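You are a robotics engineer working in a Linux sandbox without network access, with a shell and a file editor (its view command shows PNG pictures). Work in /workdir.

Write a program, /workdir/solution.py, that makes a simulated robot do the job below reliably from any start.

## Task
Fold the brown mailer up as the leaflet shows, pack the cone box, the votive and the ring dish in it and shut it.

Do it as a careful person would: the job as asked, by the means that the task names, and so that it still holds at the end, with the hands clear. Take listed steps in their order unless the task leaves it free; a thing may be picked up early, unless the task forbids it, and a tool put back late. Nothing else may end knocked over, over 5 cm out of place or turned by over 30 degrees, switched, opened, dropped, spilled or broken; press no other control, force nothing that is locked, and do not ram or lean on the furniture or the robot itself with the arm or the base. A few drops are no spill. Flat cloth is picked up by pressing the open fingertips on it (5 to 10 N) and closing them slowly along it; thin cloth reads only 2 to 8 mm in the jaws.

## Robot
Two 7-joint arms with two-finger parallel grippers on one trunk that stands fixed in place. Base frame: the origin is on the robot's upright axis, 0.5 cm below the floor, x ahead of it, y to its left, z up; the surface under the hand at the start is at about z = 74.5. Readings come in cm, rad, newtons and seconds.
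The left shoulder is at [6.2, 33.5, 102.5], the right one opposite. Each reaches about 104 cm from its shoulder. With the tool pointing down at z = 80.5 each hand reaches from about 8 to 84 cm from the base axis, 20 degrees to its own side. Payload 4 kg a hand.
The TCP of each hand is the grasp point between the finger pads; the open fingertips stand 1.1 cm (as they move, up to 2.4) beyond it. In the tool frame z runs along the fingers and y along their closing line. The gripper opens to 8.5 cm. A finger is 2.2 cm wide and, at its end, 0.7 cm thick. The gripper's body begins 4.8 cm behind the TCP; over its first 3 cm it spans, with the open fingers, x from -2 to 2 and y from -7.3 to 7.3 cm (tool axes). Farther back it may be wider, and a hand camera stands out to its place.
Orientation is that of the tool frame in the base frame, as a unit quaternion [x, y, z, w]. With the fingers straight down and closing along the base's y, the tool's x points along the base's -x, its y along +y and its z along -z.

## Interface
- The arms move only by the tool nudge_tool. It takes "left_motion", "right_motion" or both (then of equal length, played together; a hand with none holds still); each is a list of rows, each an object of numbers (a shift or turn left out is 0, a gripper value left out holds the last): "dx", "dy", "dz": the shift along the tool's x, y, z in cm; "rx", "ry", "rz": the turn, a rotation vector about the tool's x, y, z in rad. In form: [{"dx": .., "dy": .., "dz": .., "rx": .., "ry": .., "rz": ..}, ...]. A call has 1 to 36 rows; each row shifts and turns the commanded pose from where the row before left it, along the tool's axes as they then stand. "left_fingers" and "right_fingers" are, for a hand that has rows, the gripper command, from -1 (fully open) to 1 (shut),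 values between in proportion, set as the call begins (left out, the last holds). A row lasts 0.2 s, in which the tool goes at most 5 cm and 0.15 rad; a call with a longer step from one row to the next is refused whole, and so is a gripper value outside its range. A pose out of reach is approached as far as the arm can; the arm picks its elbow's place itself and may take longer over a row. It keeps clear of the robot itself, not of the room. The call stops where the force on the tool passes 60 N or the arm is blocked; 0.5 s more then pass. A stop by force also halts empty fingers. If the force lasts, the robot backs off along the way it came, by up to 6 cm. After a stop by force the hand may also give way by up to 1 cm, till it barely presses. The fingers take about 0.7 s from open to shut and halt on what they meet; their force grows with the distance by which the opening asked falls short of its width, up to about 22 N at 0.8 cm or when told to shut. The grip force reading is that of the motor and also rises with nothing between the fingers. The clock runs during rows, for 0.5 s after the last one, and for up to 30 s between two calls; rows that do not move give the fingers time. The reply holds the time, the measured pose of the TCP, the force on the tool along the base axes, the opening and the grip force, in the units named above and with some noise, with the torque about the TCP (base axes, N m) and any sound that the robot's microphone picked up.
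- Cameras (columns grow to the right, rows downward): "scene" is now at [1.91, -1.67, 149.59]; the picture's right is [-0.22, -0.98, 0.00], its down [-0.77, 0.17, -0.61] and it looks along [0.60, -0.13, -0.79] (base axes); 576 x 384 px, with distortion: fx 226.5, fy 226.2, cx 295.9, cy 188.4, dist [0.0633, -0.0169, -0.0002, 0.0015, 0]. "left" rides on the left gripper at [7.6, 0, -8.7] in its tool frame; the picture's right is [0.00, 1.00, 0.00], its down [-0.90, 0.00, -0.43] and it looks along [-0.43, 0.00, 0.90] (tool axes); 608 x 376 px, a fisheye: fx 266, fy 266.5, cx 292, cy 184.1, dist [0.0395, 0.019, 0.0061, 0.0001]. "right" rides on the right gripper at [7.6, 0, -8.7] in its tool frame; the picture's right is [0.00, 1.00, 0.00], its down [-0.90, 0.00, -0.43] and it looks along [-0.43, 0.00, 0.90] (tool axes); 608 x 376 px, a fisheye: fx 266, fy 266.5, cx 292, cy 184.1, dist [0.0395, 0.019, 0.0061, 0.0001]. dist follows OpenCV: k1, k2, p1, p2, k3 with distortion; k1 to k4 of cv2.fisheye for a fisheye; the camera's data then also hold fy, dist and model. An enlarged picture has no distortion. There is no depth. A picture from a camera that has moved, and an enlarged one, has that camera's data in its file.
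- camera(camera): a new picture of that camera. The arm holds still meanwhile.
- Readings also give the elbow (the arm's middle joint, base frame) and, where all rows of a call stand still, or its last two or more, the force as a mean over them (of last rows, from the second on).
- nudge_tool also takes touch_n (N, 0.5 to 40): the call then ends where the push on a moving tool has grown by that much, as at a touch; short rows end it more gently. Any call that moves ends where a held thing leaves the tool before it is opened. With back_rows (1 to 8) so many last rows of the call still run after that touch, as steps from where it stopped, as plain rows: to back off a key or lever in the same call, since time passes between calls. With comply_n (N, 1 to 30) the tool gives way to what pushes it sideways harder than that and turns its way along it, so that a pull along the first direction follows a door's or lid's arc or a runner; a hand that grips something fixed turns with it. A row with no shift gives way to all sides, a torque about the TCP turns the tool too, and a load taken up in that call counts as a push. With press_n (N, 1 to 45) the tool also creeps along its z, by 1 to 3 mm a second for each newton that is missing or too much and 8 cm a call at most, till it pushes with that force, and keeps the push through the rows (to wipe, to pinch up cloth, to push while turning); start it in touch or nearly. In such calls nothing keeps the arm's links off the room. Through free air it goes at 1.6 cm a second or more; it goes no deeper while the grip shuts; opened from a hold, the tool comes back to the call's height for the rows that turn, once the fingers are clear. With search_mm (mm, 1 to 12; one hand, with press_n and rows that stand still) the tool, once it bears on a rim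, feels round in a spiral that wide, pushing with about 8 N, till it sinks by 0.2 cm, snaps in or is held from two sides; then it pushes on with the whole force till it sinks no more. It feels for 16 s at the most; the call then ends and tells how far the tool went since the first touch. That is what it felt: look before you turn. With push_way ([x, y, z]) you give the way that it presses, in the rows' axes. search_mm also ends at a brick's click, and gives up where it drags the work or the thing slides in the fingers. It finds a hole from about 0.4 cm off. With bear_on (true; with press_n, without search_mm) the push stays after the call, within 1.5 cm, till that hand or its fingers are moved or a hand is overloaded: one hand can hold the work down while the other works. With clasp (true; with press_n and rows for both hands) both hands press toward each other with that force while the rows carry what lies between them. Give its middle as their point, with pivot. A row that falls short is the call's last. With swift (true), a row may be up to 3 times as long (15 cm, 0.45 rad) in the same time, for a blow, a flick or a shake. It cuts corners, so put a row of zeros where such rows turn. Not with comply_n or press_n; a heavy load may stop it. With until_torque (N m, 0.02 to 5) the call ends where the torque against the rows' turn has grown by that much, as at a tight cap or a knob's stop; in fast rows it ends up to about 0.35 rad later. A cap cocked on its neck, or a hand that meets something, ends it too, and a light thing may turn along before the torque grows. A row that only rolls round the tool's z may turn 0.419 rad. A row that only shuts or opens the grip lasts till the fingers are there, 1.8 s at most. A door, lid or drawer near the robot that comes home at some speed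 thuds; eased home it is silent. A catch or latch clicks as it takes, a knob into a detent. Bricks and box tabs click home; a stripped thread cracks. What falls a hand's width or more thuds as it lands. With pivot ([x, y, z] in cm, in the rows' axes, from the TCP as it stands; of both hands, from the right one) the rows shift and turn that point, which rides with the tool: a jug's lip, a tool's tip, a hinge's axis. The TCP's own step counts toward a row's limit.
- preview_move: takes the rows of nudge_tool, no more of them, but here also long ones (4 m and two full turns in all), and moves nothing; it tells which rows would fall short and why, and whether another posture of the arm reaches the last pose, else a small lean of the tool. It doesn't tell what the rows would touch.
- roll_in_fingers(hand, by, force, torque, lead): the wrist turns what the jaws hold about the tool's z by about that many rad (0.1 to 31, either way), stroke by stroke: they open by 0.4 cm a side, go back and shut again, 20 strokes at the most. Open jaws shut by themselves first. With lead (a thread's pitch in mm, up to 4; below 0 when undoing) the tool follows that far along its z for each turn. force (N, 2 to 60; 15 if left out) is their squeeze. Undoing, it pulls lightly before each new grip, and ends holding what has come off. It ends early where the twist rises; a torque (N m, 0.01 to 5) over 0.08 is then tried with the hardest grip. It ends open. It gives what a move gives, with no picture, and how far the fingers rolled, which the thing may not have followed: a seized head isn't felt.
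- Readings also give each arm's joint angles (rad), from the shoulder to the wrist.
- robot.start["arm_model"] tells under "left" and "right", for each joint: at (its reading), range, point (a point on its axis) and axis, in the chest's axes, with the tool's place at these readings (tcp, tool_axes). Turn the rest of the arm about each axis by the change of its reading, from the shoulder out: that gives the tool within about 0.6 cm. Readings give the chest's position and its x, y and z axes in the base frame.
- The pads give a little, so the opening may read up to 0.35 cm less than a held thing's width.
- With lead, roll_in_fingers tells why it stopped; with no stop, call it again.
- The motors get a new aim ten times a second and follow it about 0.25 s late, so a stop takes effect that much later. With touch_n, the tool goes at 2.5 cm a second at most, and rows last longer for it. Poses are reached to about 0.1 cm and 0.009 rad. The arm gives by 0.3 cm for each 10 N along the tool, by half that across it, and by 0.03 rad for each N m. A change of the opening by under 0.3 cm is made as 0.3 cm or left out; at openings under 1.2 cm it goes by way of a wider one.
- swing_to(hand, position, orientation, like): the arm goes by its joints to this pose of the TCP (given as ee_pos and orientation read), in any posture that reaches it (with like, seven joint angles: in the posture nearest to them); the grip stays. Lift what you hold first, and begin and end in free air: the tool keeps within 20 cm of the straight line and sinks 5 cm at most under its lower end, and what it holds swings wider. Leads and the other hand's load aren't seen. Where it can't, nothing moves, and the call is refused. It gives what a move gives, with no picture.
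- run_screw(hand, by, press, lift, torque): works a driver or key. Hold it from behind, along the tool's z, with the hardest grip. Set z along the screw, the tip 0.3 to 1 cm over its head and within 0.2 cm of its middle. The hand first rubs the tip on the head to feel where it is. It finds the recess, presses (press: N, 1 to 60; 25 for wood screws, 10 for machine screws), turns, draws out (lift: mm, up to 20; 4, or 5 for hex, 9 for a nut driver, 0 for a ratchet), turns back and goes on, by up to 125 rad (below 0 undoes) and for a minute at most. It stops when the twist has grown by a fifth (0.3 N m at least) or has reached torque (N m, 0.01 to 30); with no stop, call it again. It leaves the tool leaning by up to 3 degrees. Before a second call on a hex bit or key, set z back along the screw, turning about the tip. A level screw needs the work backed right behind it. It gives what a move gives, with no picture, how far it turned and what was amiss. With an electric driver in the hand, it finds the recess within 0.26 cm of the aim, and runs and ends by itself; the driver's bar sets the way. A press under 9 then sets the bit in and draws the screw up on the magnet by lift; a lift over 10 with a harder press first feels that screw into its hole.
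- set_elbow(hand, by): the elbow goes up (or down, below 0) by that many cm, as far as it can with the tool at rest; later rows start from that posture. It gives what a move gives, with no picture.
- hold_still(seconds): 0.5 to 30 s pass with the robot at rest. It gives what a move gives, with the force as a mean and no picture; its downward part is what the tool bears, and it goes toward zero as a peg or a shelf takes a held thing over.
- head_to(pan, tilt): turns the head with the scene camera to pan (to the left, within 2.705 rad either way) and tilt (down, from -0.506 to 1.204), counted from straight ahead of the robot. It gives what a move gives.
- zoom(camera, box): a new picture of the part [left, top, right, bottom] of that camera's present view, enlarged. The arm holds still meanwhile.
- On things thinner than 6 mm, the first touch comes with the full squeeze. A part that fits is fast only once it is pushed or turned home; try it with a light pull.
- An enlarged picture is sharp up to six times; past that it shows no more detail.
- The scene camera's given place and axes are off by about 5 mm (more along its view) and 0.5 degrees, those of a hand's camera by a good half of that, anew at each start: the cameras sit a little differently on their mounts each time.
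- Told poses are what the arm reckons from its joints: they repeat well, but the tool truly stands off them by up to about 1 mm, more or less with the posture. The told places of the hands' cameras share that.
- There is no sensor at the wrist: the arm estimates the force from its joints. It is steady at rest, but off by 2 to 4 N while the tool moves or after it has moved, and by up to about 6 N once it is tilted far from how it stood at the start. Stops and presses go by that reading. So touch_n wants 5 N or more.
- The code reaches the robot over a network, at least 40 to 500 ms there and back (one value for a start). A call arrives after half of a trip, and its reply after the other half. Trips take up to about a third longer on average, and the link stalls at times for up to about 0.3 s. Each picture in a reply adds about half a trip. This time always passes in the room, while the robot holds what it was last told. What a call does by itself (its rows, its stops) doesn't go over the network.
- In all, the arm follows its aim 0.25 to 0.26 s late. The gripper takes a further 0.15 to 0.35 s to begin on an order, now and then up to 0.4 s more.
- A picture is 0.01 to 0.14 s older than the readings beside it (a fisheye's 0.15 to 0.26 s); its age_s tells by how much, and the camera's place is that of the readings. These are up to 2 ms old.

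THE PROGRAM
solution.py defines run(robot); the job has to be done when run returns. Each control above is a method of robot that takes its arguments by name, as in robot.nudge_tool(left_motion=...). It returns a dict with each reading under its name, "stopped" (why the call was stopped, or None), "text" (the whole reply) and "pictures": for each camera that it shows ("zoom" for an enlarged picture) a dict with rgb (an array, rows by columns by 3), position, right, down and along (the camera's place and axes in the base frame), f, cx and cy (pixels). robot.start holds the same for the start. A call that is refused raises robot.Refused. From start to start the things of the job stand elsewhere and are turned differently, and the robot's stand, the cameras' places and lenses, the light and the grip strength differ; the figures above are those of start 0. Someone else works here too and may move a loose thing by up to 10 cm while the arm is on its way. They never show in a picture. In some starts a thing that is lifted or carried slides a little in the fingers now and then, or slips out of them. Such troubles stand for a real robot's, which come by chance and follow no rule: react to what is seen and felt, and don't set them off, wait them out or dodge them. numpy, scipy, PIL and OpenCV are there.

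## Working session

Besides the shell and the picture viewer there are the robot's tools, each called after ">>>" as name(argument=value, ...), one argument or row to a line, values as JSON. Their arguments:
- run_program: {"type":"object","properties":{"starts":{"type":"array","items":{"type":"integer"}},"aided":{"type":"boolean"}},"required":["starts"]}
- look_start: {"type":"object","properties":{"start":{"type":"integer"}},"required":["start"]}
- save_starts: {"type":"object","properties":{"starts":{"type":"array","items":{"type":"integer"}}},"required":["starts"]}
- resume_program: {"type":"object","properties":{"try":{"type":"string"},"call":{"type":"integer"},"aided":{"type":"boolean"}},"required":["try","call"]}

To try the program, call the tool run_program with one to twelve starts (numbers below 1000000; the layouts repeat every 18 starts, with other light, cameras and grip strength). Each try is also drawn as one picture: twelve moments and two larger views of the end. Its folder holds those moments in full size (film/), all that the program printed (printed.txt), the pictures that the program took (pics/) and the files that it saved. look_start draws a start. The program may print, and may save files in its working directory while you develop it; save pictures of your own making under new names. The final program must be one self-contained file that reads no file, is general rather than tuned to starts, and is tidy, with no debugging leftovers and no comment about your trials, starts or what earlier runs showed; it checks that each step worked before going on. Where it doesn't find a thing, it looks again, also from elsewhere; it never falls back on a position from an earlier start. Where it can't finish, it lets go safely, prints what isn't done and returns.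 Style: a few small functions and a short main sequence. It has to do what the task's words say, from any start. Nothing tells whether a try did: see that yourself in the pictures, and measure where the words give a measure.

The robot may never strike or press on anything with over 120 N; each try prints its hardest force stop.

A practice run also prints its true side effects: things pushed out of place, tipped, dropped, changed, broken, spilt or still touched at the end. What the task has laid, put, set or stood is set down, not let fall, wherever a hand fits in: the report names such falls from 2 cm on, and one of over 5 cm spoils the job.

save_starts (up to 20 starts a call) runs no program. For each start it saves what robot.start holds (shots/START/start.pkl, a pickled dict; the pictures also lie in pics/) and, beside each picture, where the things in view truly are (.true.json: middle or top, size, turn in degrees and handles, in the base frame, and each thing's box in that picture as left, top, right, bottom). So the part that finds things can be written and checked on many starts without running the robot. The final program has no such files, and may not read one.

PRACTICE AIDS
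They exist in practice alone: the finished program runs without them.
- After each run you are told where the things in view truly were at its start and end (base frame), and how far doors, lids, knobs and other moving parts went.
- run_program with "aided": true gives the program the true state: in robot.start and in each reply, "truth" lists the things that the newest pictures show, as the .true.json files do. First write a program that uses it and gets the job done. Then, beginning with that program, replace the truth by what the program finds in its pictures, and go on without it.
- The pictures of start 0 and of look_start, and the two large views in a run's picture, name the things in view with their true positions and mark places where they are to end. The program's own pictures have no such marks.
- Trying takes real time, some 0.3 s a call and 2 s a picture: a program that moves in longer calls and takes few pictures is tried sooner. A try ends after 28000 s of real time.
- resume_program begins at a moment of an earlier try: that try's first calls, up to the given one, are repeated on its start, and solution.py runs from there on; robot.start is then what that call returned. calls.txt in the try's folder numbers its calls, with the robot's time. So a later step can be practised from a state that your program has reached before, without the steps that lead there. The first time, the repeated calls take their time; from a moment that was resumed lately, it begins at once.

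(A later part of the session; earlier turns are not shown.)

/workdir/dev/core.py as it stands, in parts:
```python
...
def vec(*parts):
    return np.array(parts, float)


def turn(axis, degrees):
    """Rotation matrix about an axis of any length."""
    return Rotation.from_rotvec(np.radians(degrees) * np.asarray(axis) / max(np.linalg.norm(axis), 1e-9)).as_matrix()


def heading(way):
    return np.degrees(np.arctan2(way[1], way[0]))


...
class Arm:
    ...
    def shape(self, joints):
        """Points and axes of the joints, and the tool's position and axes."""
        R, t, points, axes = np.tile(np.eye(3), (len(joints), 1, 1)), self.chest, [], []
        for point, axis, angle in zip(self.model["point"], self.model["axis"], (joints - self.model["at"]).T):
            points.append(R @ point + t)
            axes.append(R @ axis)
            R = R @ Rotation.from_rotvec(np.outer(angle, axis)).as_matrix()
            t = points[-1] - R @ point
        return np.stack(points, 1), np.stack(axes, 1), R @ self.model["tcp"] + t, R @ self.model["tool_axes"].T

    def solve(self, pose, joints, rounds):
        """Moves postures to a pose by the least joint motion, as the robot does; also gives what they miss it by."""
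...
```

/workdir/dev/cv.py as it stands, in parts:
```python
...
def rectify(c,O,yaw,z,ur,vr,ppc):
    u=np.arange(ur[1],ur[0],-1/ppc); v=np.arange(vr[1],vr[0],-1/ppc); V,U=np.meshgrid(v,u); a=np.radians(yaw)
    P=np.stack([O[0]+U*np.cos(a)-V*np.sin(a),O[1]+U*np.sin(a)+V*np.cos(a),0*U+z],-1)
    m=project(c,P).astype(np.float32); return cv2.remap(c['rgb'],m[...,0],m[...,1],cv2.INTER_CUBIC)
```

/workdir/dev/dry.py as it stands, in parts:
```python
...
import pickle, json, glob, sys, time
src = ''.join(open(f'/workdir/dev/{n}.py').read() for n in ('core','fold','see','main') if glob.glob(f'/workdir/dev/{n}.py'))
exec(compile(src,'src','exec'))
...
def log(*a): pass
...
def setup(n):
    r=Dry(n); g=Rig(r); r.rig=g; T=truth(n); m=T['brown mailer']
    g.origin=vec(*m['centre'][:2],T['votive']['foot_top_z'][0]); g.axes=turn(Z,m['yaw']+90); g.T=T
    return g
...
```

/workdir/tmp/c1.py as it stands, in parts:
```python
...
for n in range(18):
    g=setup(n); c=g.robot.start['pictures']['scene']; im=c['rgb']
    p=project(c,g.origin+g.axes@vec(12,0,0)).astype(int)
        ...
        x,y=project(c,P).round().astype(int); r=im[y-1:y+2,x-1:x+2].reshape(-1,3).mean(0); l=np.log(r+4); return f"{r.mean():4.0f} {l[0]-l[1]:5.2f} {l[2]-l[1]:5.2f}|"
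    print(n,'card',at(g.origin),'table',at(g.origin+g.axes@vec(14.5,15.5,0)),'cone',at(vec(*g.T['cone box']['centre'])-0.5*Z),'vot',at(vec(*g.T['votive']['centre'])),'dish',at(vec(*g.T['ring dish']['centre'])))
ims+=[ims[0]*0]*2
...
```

View /workdir/tmp/a.png

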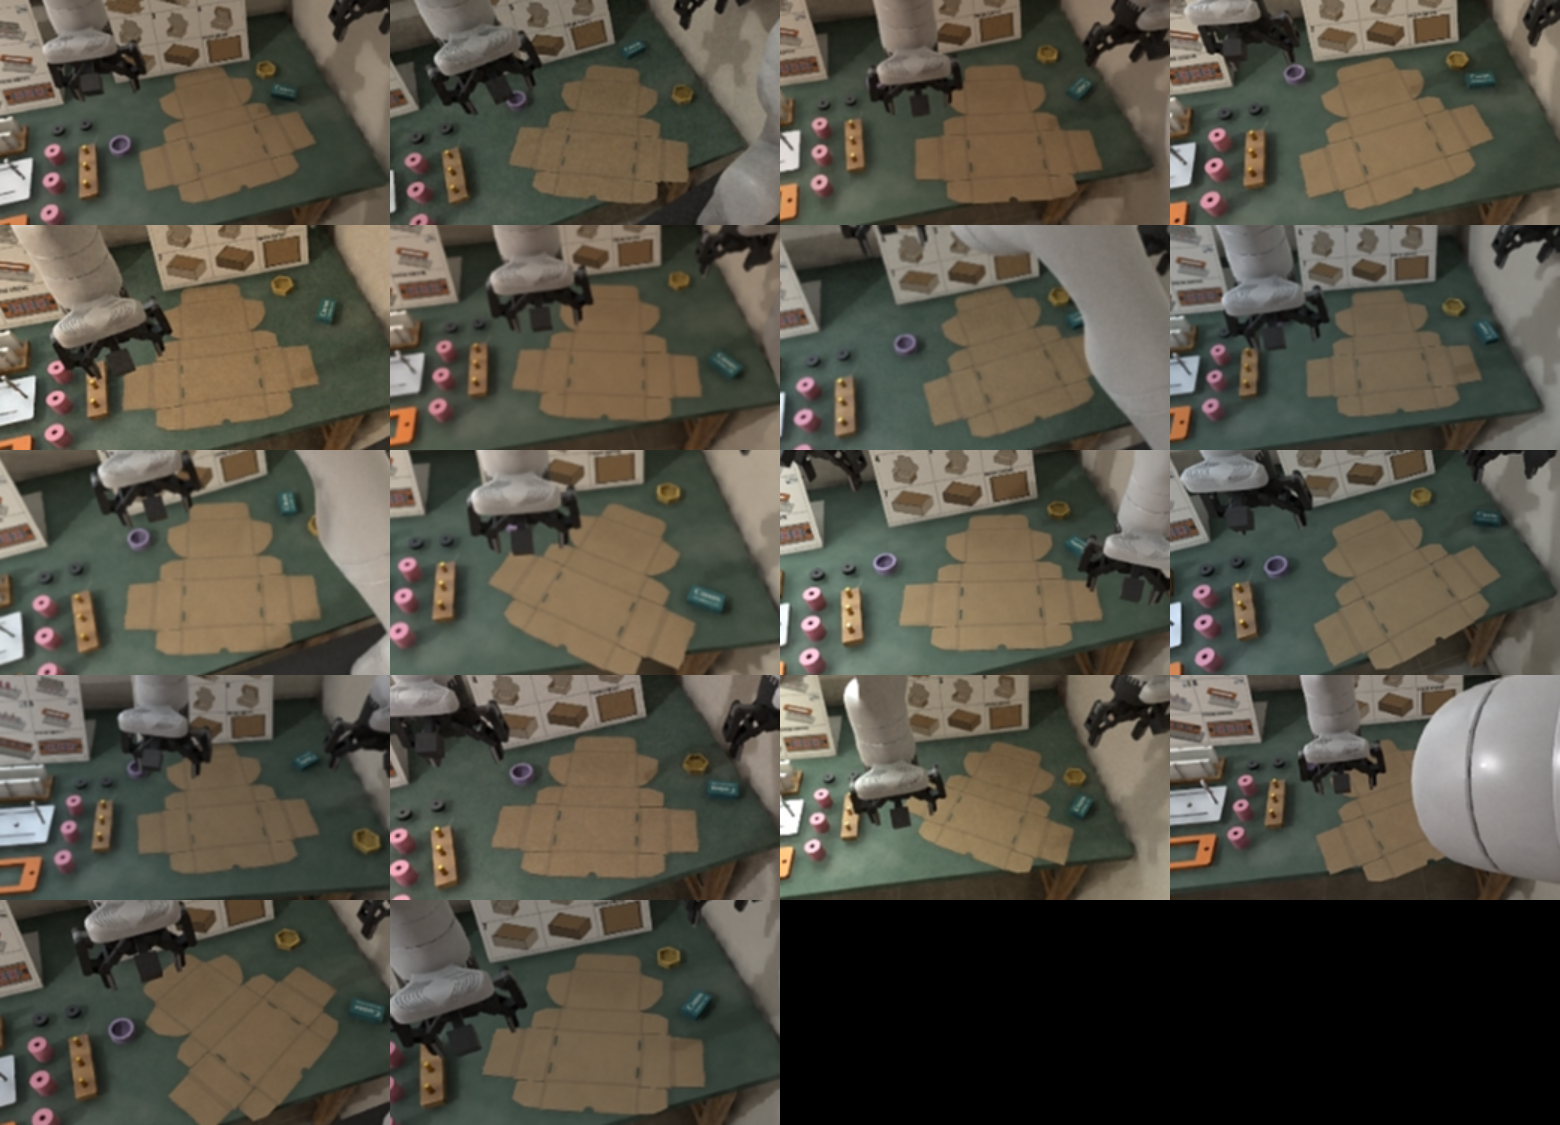

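```bash
cd /workdir; cat > dev/see.py <<'EOF'


# ---------------------------------------------------------------- seeing

CAMERAS = "left", "right", "scene"
CARD, TEAL, PURPLE, YELLOW = (0.35, -0.15), (-0.35, 0.12), (0.29, 0.36), (0.38, -0.54)


def mirrored(*half):
    return np.array([(u, -v) for u, v in half] + list(half[::-1]))


def regular(corners, radius):
    angles = np.arange(corners) * 2 * np.pi / corners
    return radius * np.c_[np.cos(angles), np.sin(angles)]


Shape = namedtuple("Shape", "name outline height tint symmetry")
BLANK = Shape("flat mailer", mirrored(
    (-12.3, 1), (-12.3, 9.2), (-12, 12.4), (-10.6, 14.85), (-6.4, 14.85), (-6.4, 15.7), (-5.97, 15.7), (-5.68, 22.2),
    (5.68, 22.2), (5.97, 15.7), (6.4, 15.7), (6.4, 14.85), (10.6, 14.85), (12, 12.4), (12.35, 8.5), (13.2, 10.3),
    (14.8, 11.9), (17.6, 13.6), (21.75, 13.6), (23.65, 8.5), (24.3, 7.95), (28.6, 7.95), (29.8, 6.8)), 0.3, CARD, 360)
BOX = Shape("mailer", mirrored((-6.35, 9.73), (6.35, 9.73)), 6.4, CARD, 180)
CONE_BOX = Shape("cone box", mirrored((-2, 3.5), (2, 3.5)), 2.0, TEAL, 180)
VOTIVE = Shape("votive", regular(24, 2.7), 2.2, PURPLE, 15)
RING_DISH = Shape("ring dish", regular(6, 3.1), 1.8, YELLOW, 60)


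class View:
    """A picture as tints (log red and blue over green, less the table's), and its camera with a corrected mount."""

    def __init__(self, camera, picture, mount):
        self.camera, self.picture, self.mount = camera, picture, mount
        logs = np.log(cv2.GaussianBlur(np.float32(picture["rgb"]), (0, 0), 0.9) + 4)
        tints = logs[..., [0, 2]] - logs[..., [1]]
        green = tints[(tints[..., 0] < -0.04) & (tints[..., 1] < 0)]
        self.tints = tints - np.median(green if len(green) else tints[0], 0)

    def place(self):
        axes = np.array([self.picture[key] for key in ("right", "down", "along")]).T
        return self.picture["position"] + axes @ self.mount[:3], axes @ Rotation.from_rotvec(self.mount[3:]).as_matrix()

    def pixels(self, points):
        lens, (position, axes) = self.picture, self.place()
        seen = (points - position) @ axes
        flat = seen[..., :2] / np.maximum(seen[..., 2:], 1e-3)
        radius, k = np.linalg.norm(flat, axis=-1, keepdims=True) + 1e-9, np.r_[lens.get("dist", ()), np.zeros(4)]
        if lens.get("model") == "fisheye":
            flat = flat * np.arctan(radius) / radius * np.polyval([*k[3::-1], 1], np.arctan(radius) ** 2)
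        else:
            flat = flat * np.polyval([*k[1::-1], 1], np.minimum(radius, 1.6) ** 2)
        return flat * (lens["f"], lens.get("fy", lens["f"])) + (lens["cx"], lens["cy"])

    def shows(self, points, tint):
        """Per point: near 1 where the picture has this tint, near -1 where it shows the table, else 0."""
        where = np.moveaxis(self.pixels(points), -1, 0)[::-1]
        red, blue = (ndimage.map_coordinates(self.tints[..., i], where, order=1, cval=9) for i in (0, 1))
        size = np.hypot(*tint)
        along, off = (red * tint[0] + blue * tint[1]) / size, (red * tint[1] - blue * tint[0]) / size
        return np.clip(4 * along / size - 2, -1, 1) * ((np.abs(off) < 0.11) & (along > -0.14) & (along < 2.5 * size))


def placed(outline, pose):
    return pose[0] + np.c_[outline, np.zeros(len(outline))] @ pose[1].T


def search(views, shape, table):
    """The rough pose of a thing anywhere on the table, and how well it matches there."""
    cell = min(1.0, np.ptp(shape.outline) / 14)
    x, y = np.mgrid[-20:130:cell, -100:100:cell]
    top = np.clip(sum(view.shows(np.dstack([x, y, 0 * x + table + shape.height / 2]), shape.tint) for view in views), -1, 1)
    half, found = int(np.linalg.norm(shape.outline, axis=1).max() / cell) + 6, []
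    for yaw in range(-shape.symmetry // 2, shape.symmetry // 2, 3):
        corners = placed(shape.outline / cell, (half, turn(Z, yaw)))[:, 1::-1]
        inside = cv2.fillPoly(np.zeros((2 * half + 1,) * 2, np.float32), [np.int32(corners.round())], 1)
        around = cv2.dilate(inside, np.ones((11, 11))) - cv2.dilate(inside, np.ones((3, 3)))
        match = cv2.filter2D(np.float32(top), -1, inside / inside.sum() - around / around.sum()) / 2
        found.append((match.max(), x.flat[match.argmax()], y.flat[match.argmax()], yaw))
    score, x, y, yaw = max(found)
    return (vec(x, y, table), turn(Z, yaw)), score


def edges(view, shape, pose, span):
    """Points of a thing's outline that the view shows against the table, the way that they are off, and how far."""
    corners = placed(shape.outline, pose)
    sides = [(a, b - a, int(np.linalg.norm(b - a) / 0.4)) for a, b in zip(corners, np.roll(corners, -1, 0))]
    points = np.array([a + (i + 0.5) / count * side for a, side, count in sides for i in range(count)])
    along = np.array([side / np.linalg.norm(side) for _, side, count in sides for _ in range(count)])
    out, eye = np.cross(along, Z), view.place()[0]
    points[np.sum((points - eye) * out, 1) > 0, 2] += shape.height
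    steps = np.arange(-span - 0.5, span + 0.5, 0.04)
    profiles = view.shows(points[:, None] + steps[:, None] * out[:, None], shape.tint)
    contrast = ndimage.correlate1d(profiles, np.sign(np.arange(12, -13, -1)) / 24, mode="constant")
    normals = np.cross(points - eye, along)
    normals /= np.linalg.norm(normals, axis=1, keepdims=True)
    clear = contrast.max(1) > 0.6
    return points[clear], normals[clear], (steps[contrast.argmax(1)] * np.sum(normals * out, 1))[clear]


class Eyes:
    """The three cameras."""

    def __init__(self, rig):
        self.rig, self.mounts = rig, np.zeros((3, 6))
        self.first = [self.view(camera, rig.robot.start["pictures"][camera]) for camera in CAMERAS]

    def view(self, camera, picture):
        return View(camera, picture, self.mounts[CAMERAS.index(camera)])

    def look(self, camera):
        """A new view; the scene camera's is enlarged about the mailer."""
        if camera != "scene":
            return self.view(camera, self.rig.robot.camera(camera=camera)["pictures"][camera])
        corners = self.first[2].pixels(placed(1.15 * BLANK.outline, (self.rig.origin, self.rig.axes)))
        box = np.clip([corners.min(0), corners.max(0)], 0, self.first[2].tints.shape[1::-1])
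        return self.view(camera, self.rig.robot.zoom(camera=camera, box=np.int32(box).ravel().tolist())["pictures"]["zoom"])

    def fit(self, views, shape, pose, height=0.0, mounts=0.0):
        """Refines a pose by the outline, on request also its height and the cameras' mounts; counts the points that agree."""
        doubt = np.r_[10, 10, height, 1, mounts * np.kron([1, 1, 2], [0.25] * 3 + [0.004] * 3)]
        for span in (2, 1.2, 0.6, 0.6):
            lines, offs = [], []
            for view in views:
                (points, normals, off), (eye, axes) = edges(view, shape, pose, span), view.place()
                by_mount = np.kron(np.array(CAMERAS) == view.camera, np.c_[normals @ axes, np.cross(points - eye, normals) @ axes])
                lines += [np.c_[normals, np.cross(points - pose[0], normals)[:, 2], -by_mount] * doubt]
                offs += [off]
            lines, offs, step = np.vstack(lines), np.concatenate(offs), np.zeros(len(doubt))
            for scale in np.geomspace(span, 0.12, 6):
                weighted = lines.T / (1 + ((offs - lines @ step) / scale) ** 2)
                step = np.linalg.solve(weighted @ lines + 0.3 * np.eye(len(doubt)), weighted @ offs)
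            change = step * doubt
            pose = pose[0] + change[:3], turn(Z, np.degrees(change[3])) @ pose[1]
            self.mounts += change[4:].reshape(3, 6)
        return pose, np.sum(np.abs(offs - lines @ step) < 0.15)
EOF
sed -i '1i from collections import namedtuple\n' dev/core.py
sed -i "s/('core','fold','see','main')/('core','see','fold','pack','main')/" dev/dry.py
sed -i 's#dev/core.py dev/fold.py dev/see.py dev/main.py#dev/core.py dev/see.py dev/fold.py dev/pack.py dev/main.py#' dev/b
cat >> dev/see.py <<'EOF'


def find_wall(views, table):
    """The room's wall as normal and offset: it runs along the table's right edge."""
    x, y = np.mgrid[10:110:0.5, -90:20:0.5]
    points = np.dstack([x, y, 0 * x + table])
    green = ndimage.binary_opening(np.min([view.shows(points, CARD) for view in views], 0) < -0.9, iterations=3)
    found = []
    for yaw in range(-45, 46):
        distance = points[green] @ turn(Z, yaw)[:, 1]
        found.append((np.sum(np.exp((distance.min() - distance) / 1.5)), yaw, distance.min()))
    _, yaw, offset = max(found)
    return turn(Z, yaw)[:, 1], offset
EOF
cat > tmp/v1.py <<'EOF'
exec(open('/workdir/dev/dry.py').read())
sys.path.insert(0,'/workdir/dev'); from cv import rectify
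out=[]
for n in range(18):
    g=setup(n); e=Eyes(g); t=time.time()
    pose,sc=search(e.first,BLANK,74.5); err=lambda p:f"{(p[0]-g.origin)} {heading(p[1][:,0])-heading(g.axes[:,0]):5.1f}"
    t1=time.time()-t
    p2,c=e.fit(e.first,BLANK,pose,3); w=find_wall(e.first,p2[0][2])
    print(n,'%.2f'%sc,err(pose),'|',err(p2),c,'wall',round(heading(w[0])-90),round(w[1],1),'dist',round(g.origin@w[0]-w[1]),'t %.1f %.1f'%(t1,time.time()-t))
    s=2.0; im=rectify(g.robot.start['pictures']['scene'],(0,0),0,g.origin[2],(5,105),(-75,25),s).copy(); P=lambda p:(int((25-p[1])*s),int((105-p[0])*s))
    d=np.cross(w[0],Z); cv2.line(im,P(w[0]*w[1]-d*50),P(w[0]*w[1]+d*150),(255,0,0),1); out.append(im)
cv2.imwrite('/workdir/tmp/a.png',np.vstack([np.hstack(out[k:k+6]) for k in (0,6,12)])[:,:,::-1])
EOF
python3 tmp/v1.py
```

```text
0 0.84 [-0.7  0.1  0. ]   2.0 | [-0.33  0.22  0.3 ]   0.2 449 wall 1 -51.8 dist 35 t 0.2 0.4
1 0.74 [-1.2  1.2  0.9]  -1.0 | [-0.54  0.13 -0.3 ]   0.1 410 wall -8 -51.7 dist 37 t 0.2 0.4
2 0.68 [-1.8  0.   1.2]   1.0 | [-0.52 -0.37 -0.4 ]   0.8 427 wall 2 -56.5 dist 34 t 0.3 0.4
3 0.89 [ 0.5  0.5 -0.4]  -4.0 | [-0.37 -0.1   0.11]  -0.7 367 wall 5 -49.2 dist 39 t 0.2 0.4
4 0.75 [ 0.5 -0.9  0.6]  -1.0 | [-0.44 -0.28 -0.09]   0.0 502 wall -10 -50.9 dist 43 t 0.2 0.4
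5 0.76 [ 0.9 -1.4  1. ]   4.0 | [-0.09 -0.32 -0.11]   0.2 420 wall 0 -50.5 dist 41 t 0.3 0.4
6 0.83 [-0.6 -0.6  0. ]   1.0 | [-0.1  -0.31 -0.17]  -0.0 445 wall -3 -47.4 dist 30 t 0.2 0.4
7 0.84 [ 0.7 -0.1  0.7]   2.0 | [-0.08 -0.2  -0.09]   0.6 381 wall -2 -51.3 dist 34 t 0.2 0.4
8 0.75 [-0.3 -0.8  1.5]  -2.0 | [ 0.04 -0.13 -0.04]  -0.5 410 wall 0 -48.5 dist 39 t 0.3 0.4
9 0.73 [-0.4  0.1  0. ]   2.0 | [ 0.04 -0.1  -0.55]  -0.3 344 wall 2 -48.5 dist 40 t 0.2 0.4
10 0.71 [-0.3 -0.2  1.2]   2.0 | [-0.33  0.61  0.24]  -0.7 479 wall 33 -50.8 dist 38 t 0.2 0.4
11 0.71 [-0.4 -0.6 -0.1]   1.0 | [-0.17 -0.33 -0.02]  -0.2 353 wall 13 -51.1 dist 34 t 0.2 0.4
12 0.79 [-1.  -0.7  1.5]   1.0 | [-0.34  0.15  0.21]  -0.2 600 wall 14 -50.8 dist 39 t 0.2 0.4
13 0.78 [0.4 0.1 1. ]   1.0 | [-0.01 -0.18  0.28]  -0.3 389 wall 14 -49.8 dist 38 t 0.3 0.4
14 0.76 [ 0.  -0.4  0.3]  -1.0 | [ 0.06 -0.27 -0.59]  -0.4 379 wall -5 -49.7 dist 36 t 0.2 0.4
15 0.66 [-0.7 -0.2  0.4]   2.0 | [-0.35 -0.21 -0.12]  -0.0 264 wall -2 -47.0 dist 37 t 0.2 0.4
16 0.78 [-0.3 -0.2  0.7]  -1.0 | [ 0.18  0.09 -0.03]  -0.3 474 wall -3 -56.2 dist 33 t 0.3 0.4
17 0.83 [ 0.8  0.2 -0.3]   2.0 | [ 0.12 -0.26 -0.36]   0.2 377 wall -8 -48.9 dist 39 t 0.2 0.4
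```

View /workdir/tmp/a.png

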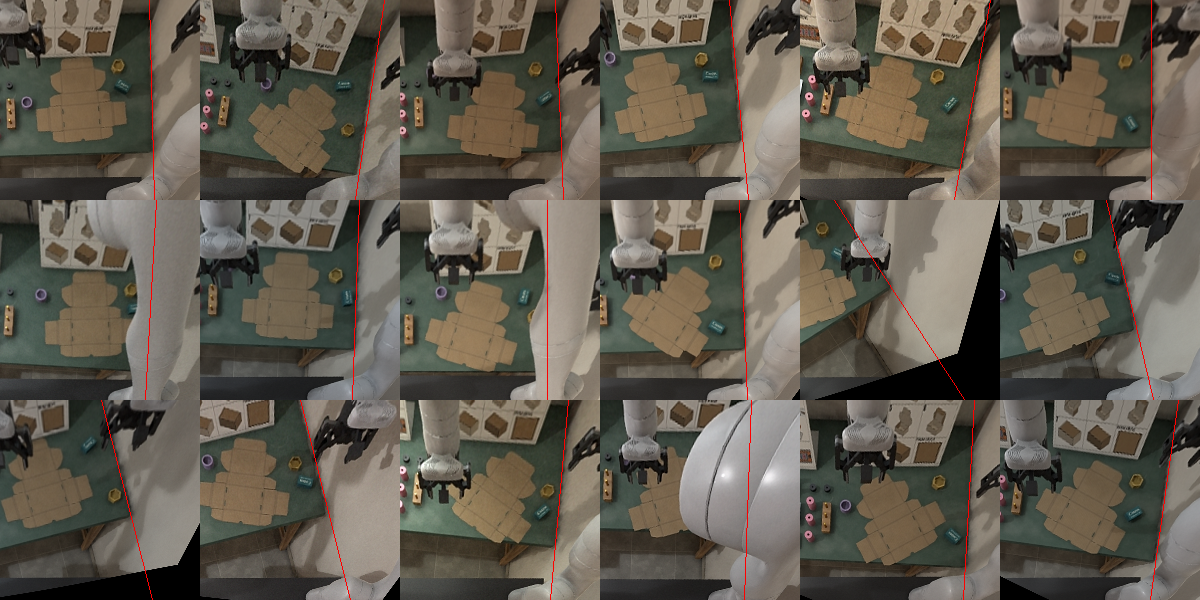

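```bash
cd /workdir && cat dev/core.py
```

```text
from collections import namedtuple

import cv2
import numpy as np
from scipy import ndimage
from scipy.optimize import least_squares
from scipy.spatial.distance import cdist
from scipy.spatial.transform import Rotation

X, Y, Z = np.eye(3)
SIDE = {"left": 1, "right": -1}
OTHER = {"left": "right", "right": "left"}


class Trouble(Exception):
    """A step could not be done."""


# ---------------------------------------------------------------- poses

def vec(*parts):
    return np.array(parts, float)


def turn(axis, degrees):
    """Rotation matrix about an axis of any length."""
    return Rotation.from_rotvec(np.radians(degrees) * np.asarray(axis) / max(np.linalg.norm(axis), 1e-9)).as_matrix()


def heading(way):
    return np.degrees(np.arctan2(way[1], way[0]))


def tool(spin, u=0.0, v=0.0):
    """Fingers down, spun about the vertical, with the wrist leaning toward u and v (degrees)."""
    return turn(np.cross(Z, [u, v, 0]), np.hypot(u, v)) @ turn(Z, spin) @ np.diag([-1.0, 1, -1])


def tip_offset(axes, gap, facing=None):
    """From the TCP to the middle of the fingertips, or to their working edge that faces a given way."""
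    x, y, _ = (0, 0, 0) if facing is None else np.asarray(facing) @ axes
    edge = (1.1 * np.sign(x), 0) if abs(x) > abs(y) else (0, -gap / 2 * np.sign(y))
    return axes @ vec(*edge, np.sqrt(5.75 ** 2 - (gap / 2 - 0.57) ** 2) - 3.31)


def tips_at(point, axes, gap=0.0, facing=None):
    return np.asarray(point, float) - tip_offset(axes, gap, facing), axes


def shifted(pose, way):
    return pose[0] + way, pose[1]


def in_steps(paths, step):
    """Cuts paths of equally many poses alike into steps that fit a row."""
    out = [[path[0]] for path in paths]
    for goals in list(zip(*paths))[1:]:
        legs = [(p, R, q - p, Rotation.from_matrix(R.T @ S).as_rotvec()) for (*_, (p, R)), (q, S) in zip(out, goals)]
        count = 1 + int(max(max(np.linalg.norm(d) / step, np.linalg.norm(r) / 0.12) for _, _, d, r in legs))
        for way, (p, R, d, r) in zip(out, legs):
            way += [(p + k * d, R @ Rotation.from_rotvec(k * r).as_matrix()) for k in np.arange(1, count + 1) / count]
    return out


def rows(poses):
    """Rows for nudge_tool that lead from each pose to the next."""
    steps = [np.r_[R.T @ (q - p), Rotation.from_matrix(R.T @ S).as_rotvec()] for (p, R), (q, S) in zip(poses, poses[1:])]
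    return [dict(zip(("dx", "dy", "dz", "rx", "ry", "rz"), step.tolist())) for step in steps]


# ---------------------------------------------------------------- arms

class Arm:
    """Kinematics of one arm in the base frame, for many postures at once."""

    HAND = np.array([(0, 0, -22, 4), (0, 0, -13, 4.2), (5, 2.5, -15, 2.8), (5, -2.5, -15, 2.8), (8, 0, -10, 2.2),
                     (-4, 0, -10, 2.3), (0, 4.8, -6, 2.3), (0, -4.8, -6, 2.3), (0, 0, 0, 2.4)])
    RADII = np.r_[[5.5] * 4, [5] * 4, HAND[:, 3]]

    def __init__(self, model, chest):
        self.model, self.chest = {key: np.array(value) for key, value in model.items()}, chest

    def shape(self, joints):
        """Points and axes of the joints, and the tool's position and axes."""
        R, t, points, axes = np.tile(np.eye(3), (len(joints), 1, 1)), self.chest, [], []
        for point, axis, angle in zip(self.model["point"], self.model["axis"], (joints - self.model["at"]).T):
            points.append(R @ point + t)
            axes.append(R @ axis)
            R = R @ Rotation.from_rotvec(np.outer(angle, axis)).as_matrix()
            t = points[-1] - R @ point
        return np.stack(points, 1), np.stack(axes, 1), R @ self.model["tcp"] + t, R @ self.model["tool_axes"].T

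    def solve(self, pose, joints, rounds):
        """Moves postures to a pose by the least joint motion, as the robot does; also gives what they miss it by."""
        for _ in range(rounds):
            points, axes, tcp, R = self.shape(joints)
            miss = np.hstack([(pose[0] - tcp) / 30, Rotation.from_matrix(pose[1] @ R.swapaxes(1, 2)).as_rotvec()])
            J = np.concatenate([np.cross(axes, tcp[:, None] - points) / 30, axes], 2)
            step = (J @ np.linalg.solve(J.swapaxes(1, 2) @ J + 1e-4 * np.eye(6), miss[..., None]))[..., 0]
            joints = joints + step / np.maximum(1, np.abs(step).max(1, keepdims=True) / 0.4)
        return joints, np.linalg.norm(miss, axis=1)

    def balls(self, joints):
        """Middles of balls that cover the arm and the hand."""
        points, _, tcp, R = self.shape(joints)
        limbs = [points[:, a] + k * (points[:, a + 2] - points[:, a]) for a in (1, 3) for k in (0.25, 0.5, 0.75, 1)]
        return np.concatenate([np.stack(limbs, 1), tcp[:, None] + self.HAND[:, :3] @ R.swapaxes(1, 2)], 1)

    def play(self, joints):
        """How far the joints are from their ends."""
        return np.minimum(joints - self.model["range"][:, 0], self.model["range"][:, 1] - joints).min(1)


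class Rig:
    """The robot, driven in the mailer's frame: u toward the lid, v to the left, z up from the table."""

    def __init__(self, robot):
        self.robot, self.state = robot, robot.start
        self.arms = {hand: Arm(robot.start["arm_model"][hand], vec(*robot.start["chest position"])) for hand in SIDE}
        self.origin, self.axes = np.zeros(3), np.eye(3)
        self.aim = {hand: self.reading(hand) for hand in SIDE}
        self.holder = None
        self.wall = Y, -100.0
        self.travel = 11.0

    def reading(self, hand):
        return vec(*self.state[hand + "_ee_pos"]), Rotation.from_quat(self.state[hand + "_orientation"]).as_matrix()

    def joints(self, hand):
        return np.array([self.state[hand + "_joint angles"]])

    def to_base(self, pose):
        return self.origin + self.axes @ pose[0], self.axes @ pose[1]

    def to_frame(self, pose):
        return self.axes.T @ (pose[0] - self.origin), self.axes.T @ pose[1]

    def pose(self, hand):
        return self.to_frame(self.reading(hand))

    def gap(self, hand):
        return self.state[hand + "_gripper_width"]

    def tip(self, hand, facing=None):
        position, axes = self.pose(hand)
        return position + tip_offset(axes, self.gap(hand), facing)

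    def force(self, hand):
        return self.axes.T @ self.state[hand + "_contact_force"]

    def ride(self, hand):
        """From now on the frame goes along with this hand, which holds the mailer."""
        self.holder = hand and (hand, self.tip(hand), self.pose(hand)[1][:, 1])

    def take(self, reply):
        self.state = reply
        if self.holder:
            hand, tip, across = self.holder
            self.axes = self.axes @ turn(Z, np.degrees(np.arcsin(np.cross(across, self.pose(hand)[1][:, 1])[2])))
            self.origin[:2] += (self.axes @ (self.tip(hand) - tip))[:2]

    def move_both(self, paths, step=3.0, **options):
        """Runs the hands through their poses; returns why the robot stopped early, or None."""
        ways = in_steps([[self.aim[hand], *map(self.to_base, path)] for hand, path in paths.items()], step)
        for first in range(0, len(ways[0]) - 1, 36):
            part = {hand: way[first:first + 37] for hand, way in zip(paths, ways)}
            self.take(self.robot.nudge_tool(**{hand + "_motion": rows(way) for hand, way in part.items()}, **options))
            why = "out of reach" if "out of reach" in self.state["text"] else self.state["stopped"]
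            self.aim.update({hand: self.reading(hand) if why else way[-1] for hand, way in part.items()})
            if why:
                return why
        return None

    def move(self, hand, *path, step=3.0, **options):
        """Runs one hand through its poses, going on where mere card has brushed past the fingers."""
        why = self.move_both({hand: path}, step, **options)
        for _ in range(5):
            if why and "left the tool" in why:
                path = path[np.argmin([np.linalg.norm(p - self.pose(hand)[0]) for p, _ in path]):]
                why = self.move_both({hand: path}, step, **options)
        if why:
            raise Trouble(f"the {hand} hand was stopped: {why}")

    def touch(self, hand, way, newtons=5.0, step=0.12):
        """Feels along `way`; tells whether the hand met something."""
        return "force" in (self.move_both({hand: [shifted(self.to_frame(self.aim[hand]), way)]}, step, touch_n=newtons) or "")

    def shift(self, hand, way, **options):
        self.move(hand, shifted(self.to_frame(self.aim[hand]), way), **options)

    def rise(self, hand, height=None):
        """Draws the hand straight up until its fingertips are at the travelling height."""
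        self.shift(hand, max(0.0, (height or self.travel) - self.tip(hand)[2]) * Z)
        self.aim[hand] = self.reading(hand)

    def grip(self, hand, gap):
        self.take(self.robot.nudge_tool(**{hand + "_motion": [{"dz": 0.0}], hand + "_fingers": float(1 - gap / 4.25)}))

    def bear(self, hand, newtons):
        """Presses down and keeps doing so; the frame then goes along with this hand."""
        down = self.aim[hand][1].T @ -Z
        self.take(self.robot.nudge_tool(**{hand + "_motion": [{"dz": 0.0}] * 4}, press_n=newtons, bear_on=True, push_way=down.tolist()))
        self.aim[hand] = self.reading(hand)[0] - 0.04 * newtons * Z, self.aim[hand][1]
        self.ride(hand)

    def wait(self, seconds):
        self.take(self.robot.hold_still(seconds=seconds))

    def room(self, hand, joints):
        """How far postures keep from the wall, the robot's trunk, the other arm and the joints' ends (cm)."""
        arm, other = self.arms[hand], OTHER[hand]
        balls, others = arm.balls(joints), self.arms[other].balls(self.joints(other))[0]
        x, y, z = balls.transpose(2, 0, 1)
        gaps = [balls @ self.wall[0] - self.wall[1], np.hypot(x + 2, y) - 8, np.maximum(x - 14, z - 90),
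                (cdist(balls.reshape(-1, 3), others) - Arm.RADII).min(1).reshape(x.shape) - 1]
        return np.minimum((np.min(gaps, 0) - Arm.RADII).min(1), 25 * arm.play(joints))

    def route(self, hand, path):
        """The postures by which to swing to a path so that the arm has most room there and along it, and that room."""
        arm, now, here = self.arms[hand], self.joints(hand), self.reading(hand)[0]
        poses = in_steps([[self.to_base(pose) for pose in path]], 4.0)[0]
        aim = -SIDE[hand] * np.radians(heading(poses[0][0] - arm.model["point"][1]))
        seeds = vec(aim, 0.6, 0, 1.5, 0, 0.8, 0) + np.random.default_rng(0).uniform(-1, 1, (150, 7)) * (1.2, 0.6, 1.5, 0.5, 2, 1, 3)
        joints = (arm.solve(poses[0], np.vstack([now, seeds]), 25)[0] + np.pi) % (2 * np.pi) - np.pi
        change, route, rooms = joints - now, [], []
        cost = 0.7 * np.abs(joints[:, 2]) + 0.3 * np.abs(change[:, :6]).max(1) + (joints[:, 5] < 0)
        for k in np.arange(1, 13) / 12:
            position = here + k * (poses[0][0] - here)
            between, miss = arm.solve((position, arm.shape(now + k * change)[3]), now + k * change, 3)
            upright = arm.balls(between)[..., 2].min(1) > position[2] - 1
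            rooms.append(np.where((miss < 0.02) & upright, self.room(hand, between) + max(0, 3 - self.room(hand, now)[0]), -20))
            route.append(between)
        for pose in poses:
            joints, miss = arm.solve(pose, joints, 2)
            rooms.append(np.where(miss < 0.05, self.room(hand, joints), -20))
        room = np.minimum(7, np.min(rooms, 0))
        best = np.argmax(room - cost)
        stride = 12 // min(4, 1 + int(np.abs(change[best, :6]).max() / 0.5))
        return np.array(route)[stride - 1::stride, best], room[best]

    def above(self, pose):
        return shifted(pose, max(0.0, self.travel - pose[0][2] - tip_offset(pose[1], 0)[2]) * Z)

    def reach(self, hand, gap, *path):
        """Brings the hand over the work to the first pose of a path, in a posture that suits the rest of it."""
        self.rise(hand)
        self.grip(hand, gap)
        route, room = self.route(hand, [self.above(path[0]), *path, self.above(path[-1])])
        log('   room %.1f' % room, len(route), route[-1])
        if room < 0:
            raise Trouble(f"the {hand} arm has no room for its next move")
        for joints, position, axes in zip(route, *self.arms[hand].shape(route)[2:]):
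            self.take(self.robot.swing_to(hand=hand, position=position.tolist(), like=joints.tolist(),
                                          orientation=Rotation.from_matrix(axes).as_quat().tolist()))
            self.aim[hand] = self.reading(hand)
            if self.state["stopped"]:
                raise Trouble(f"the {hand} arm was stopped: {self.state['stopped']}")
        self.move(hand, path[0])
```

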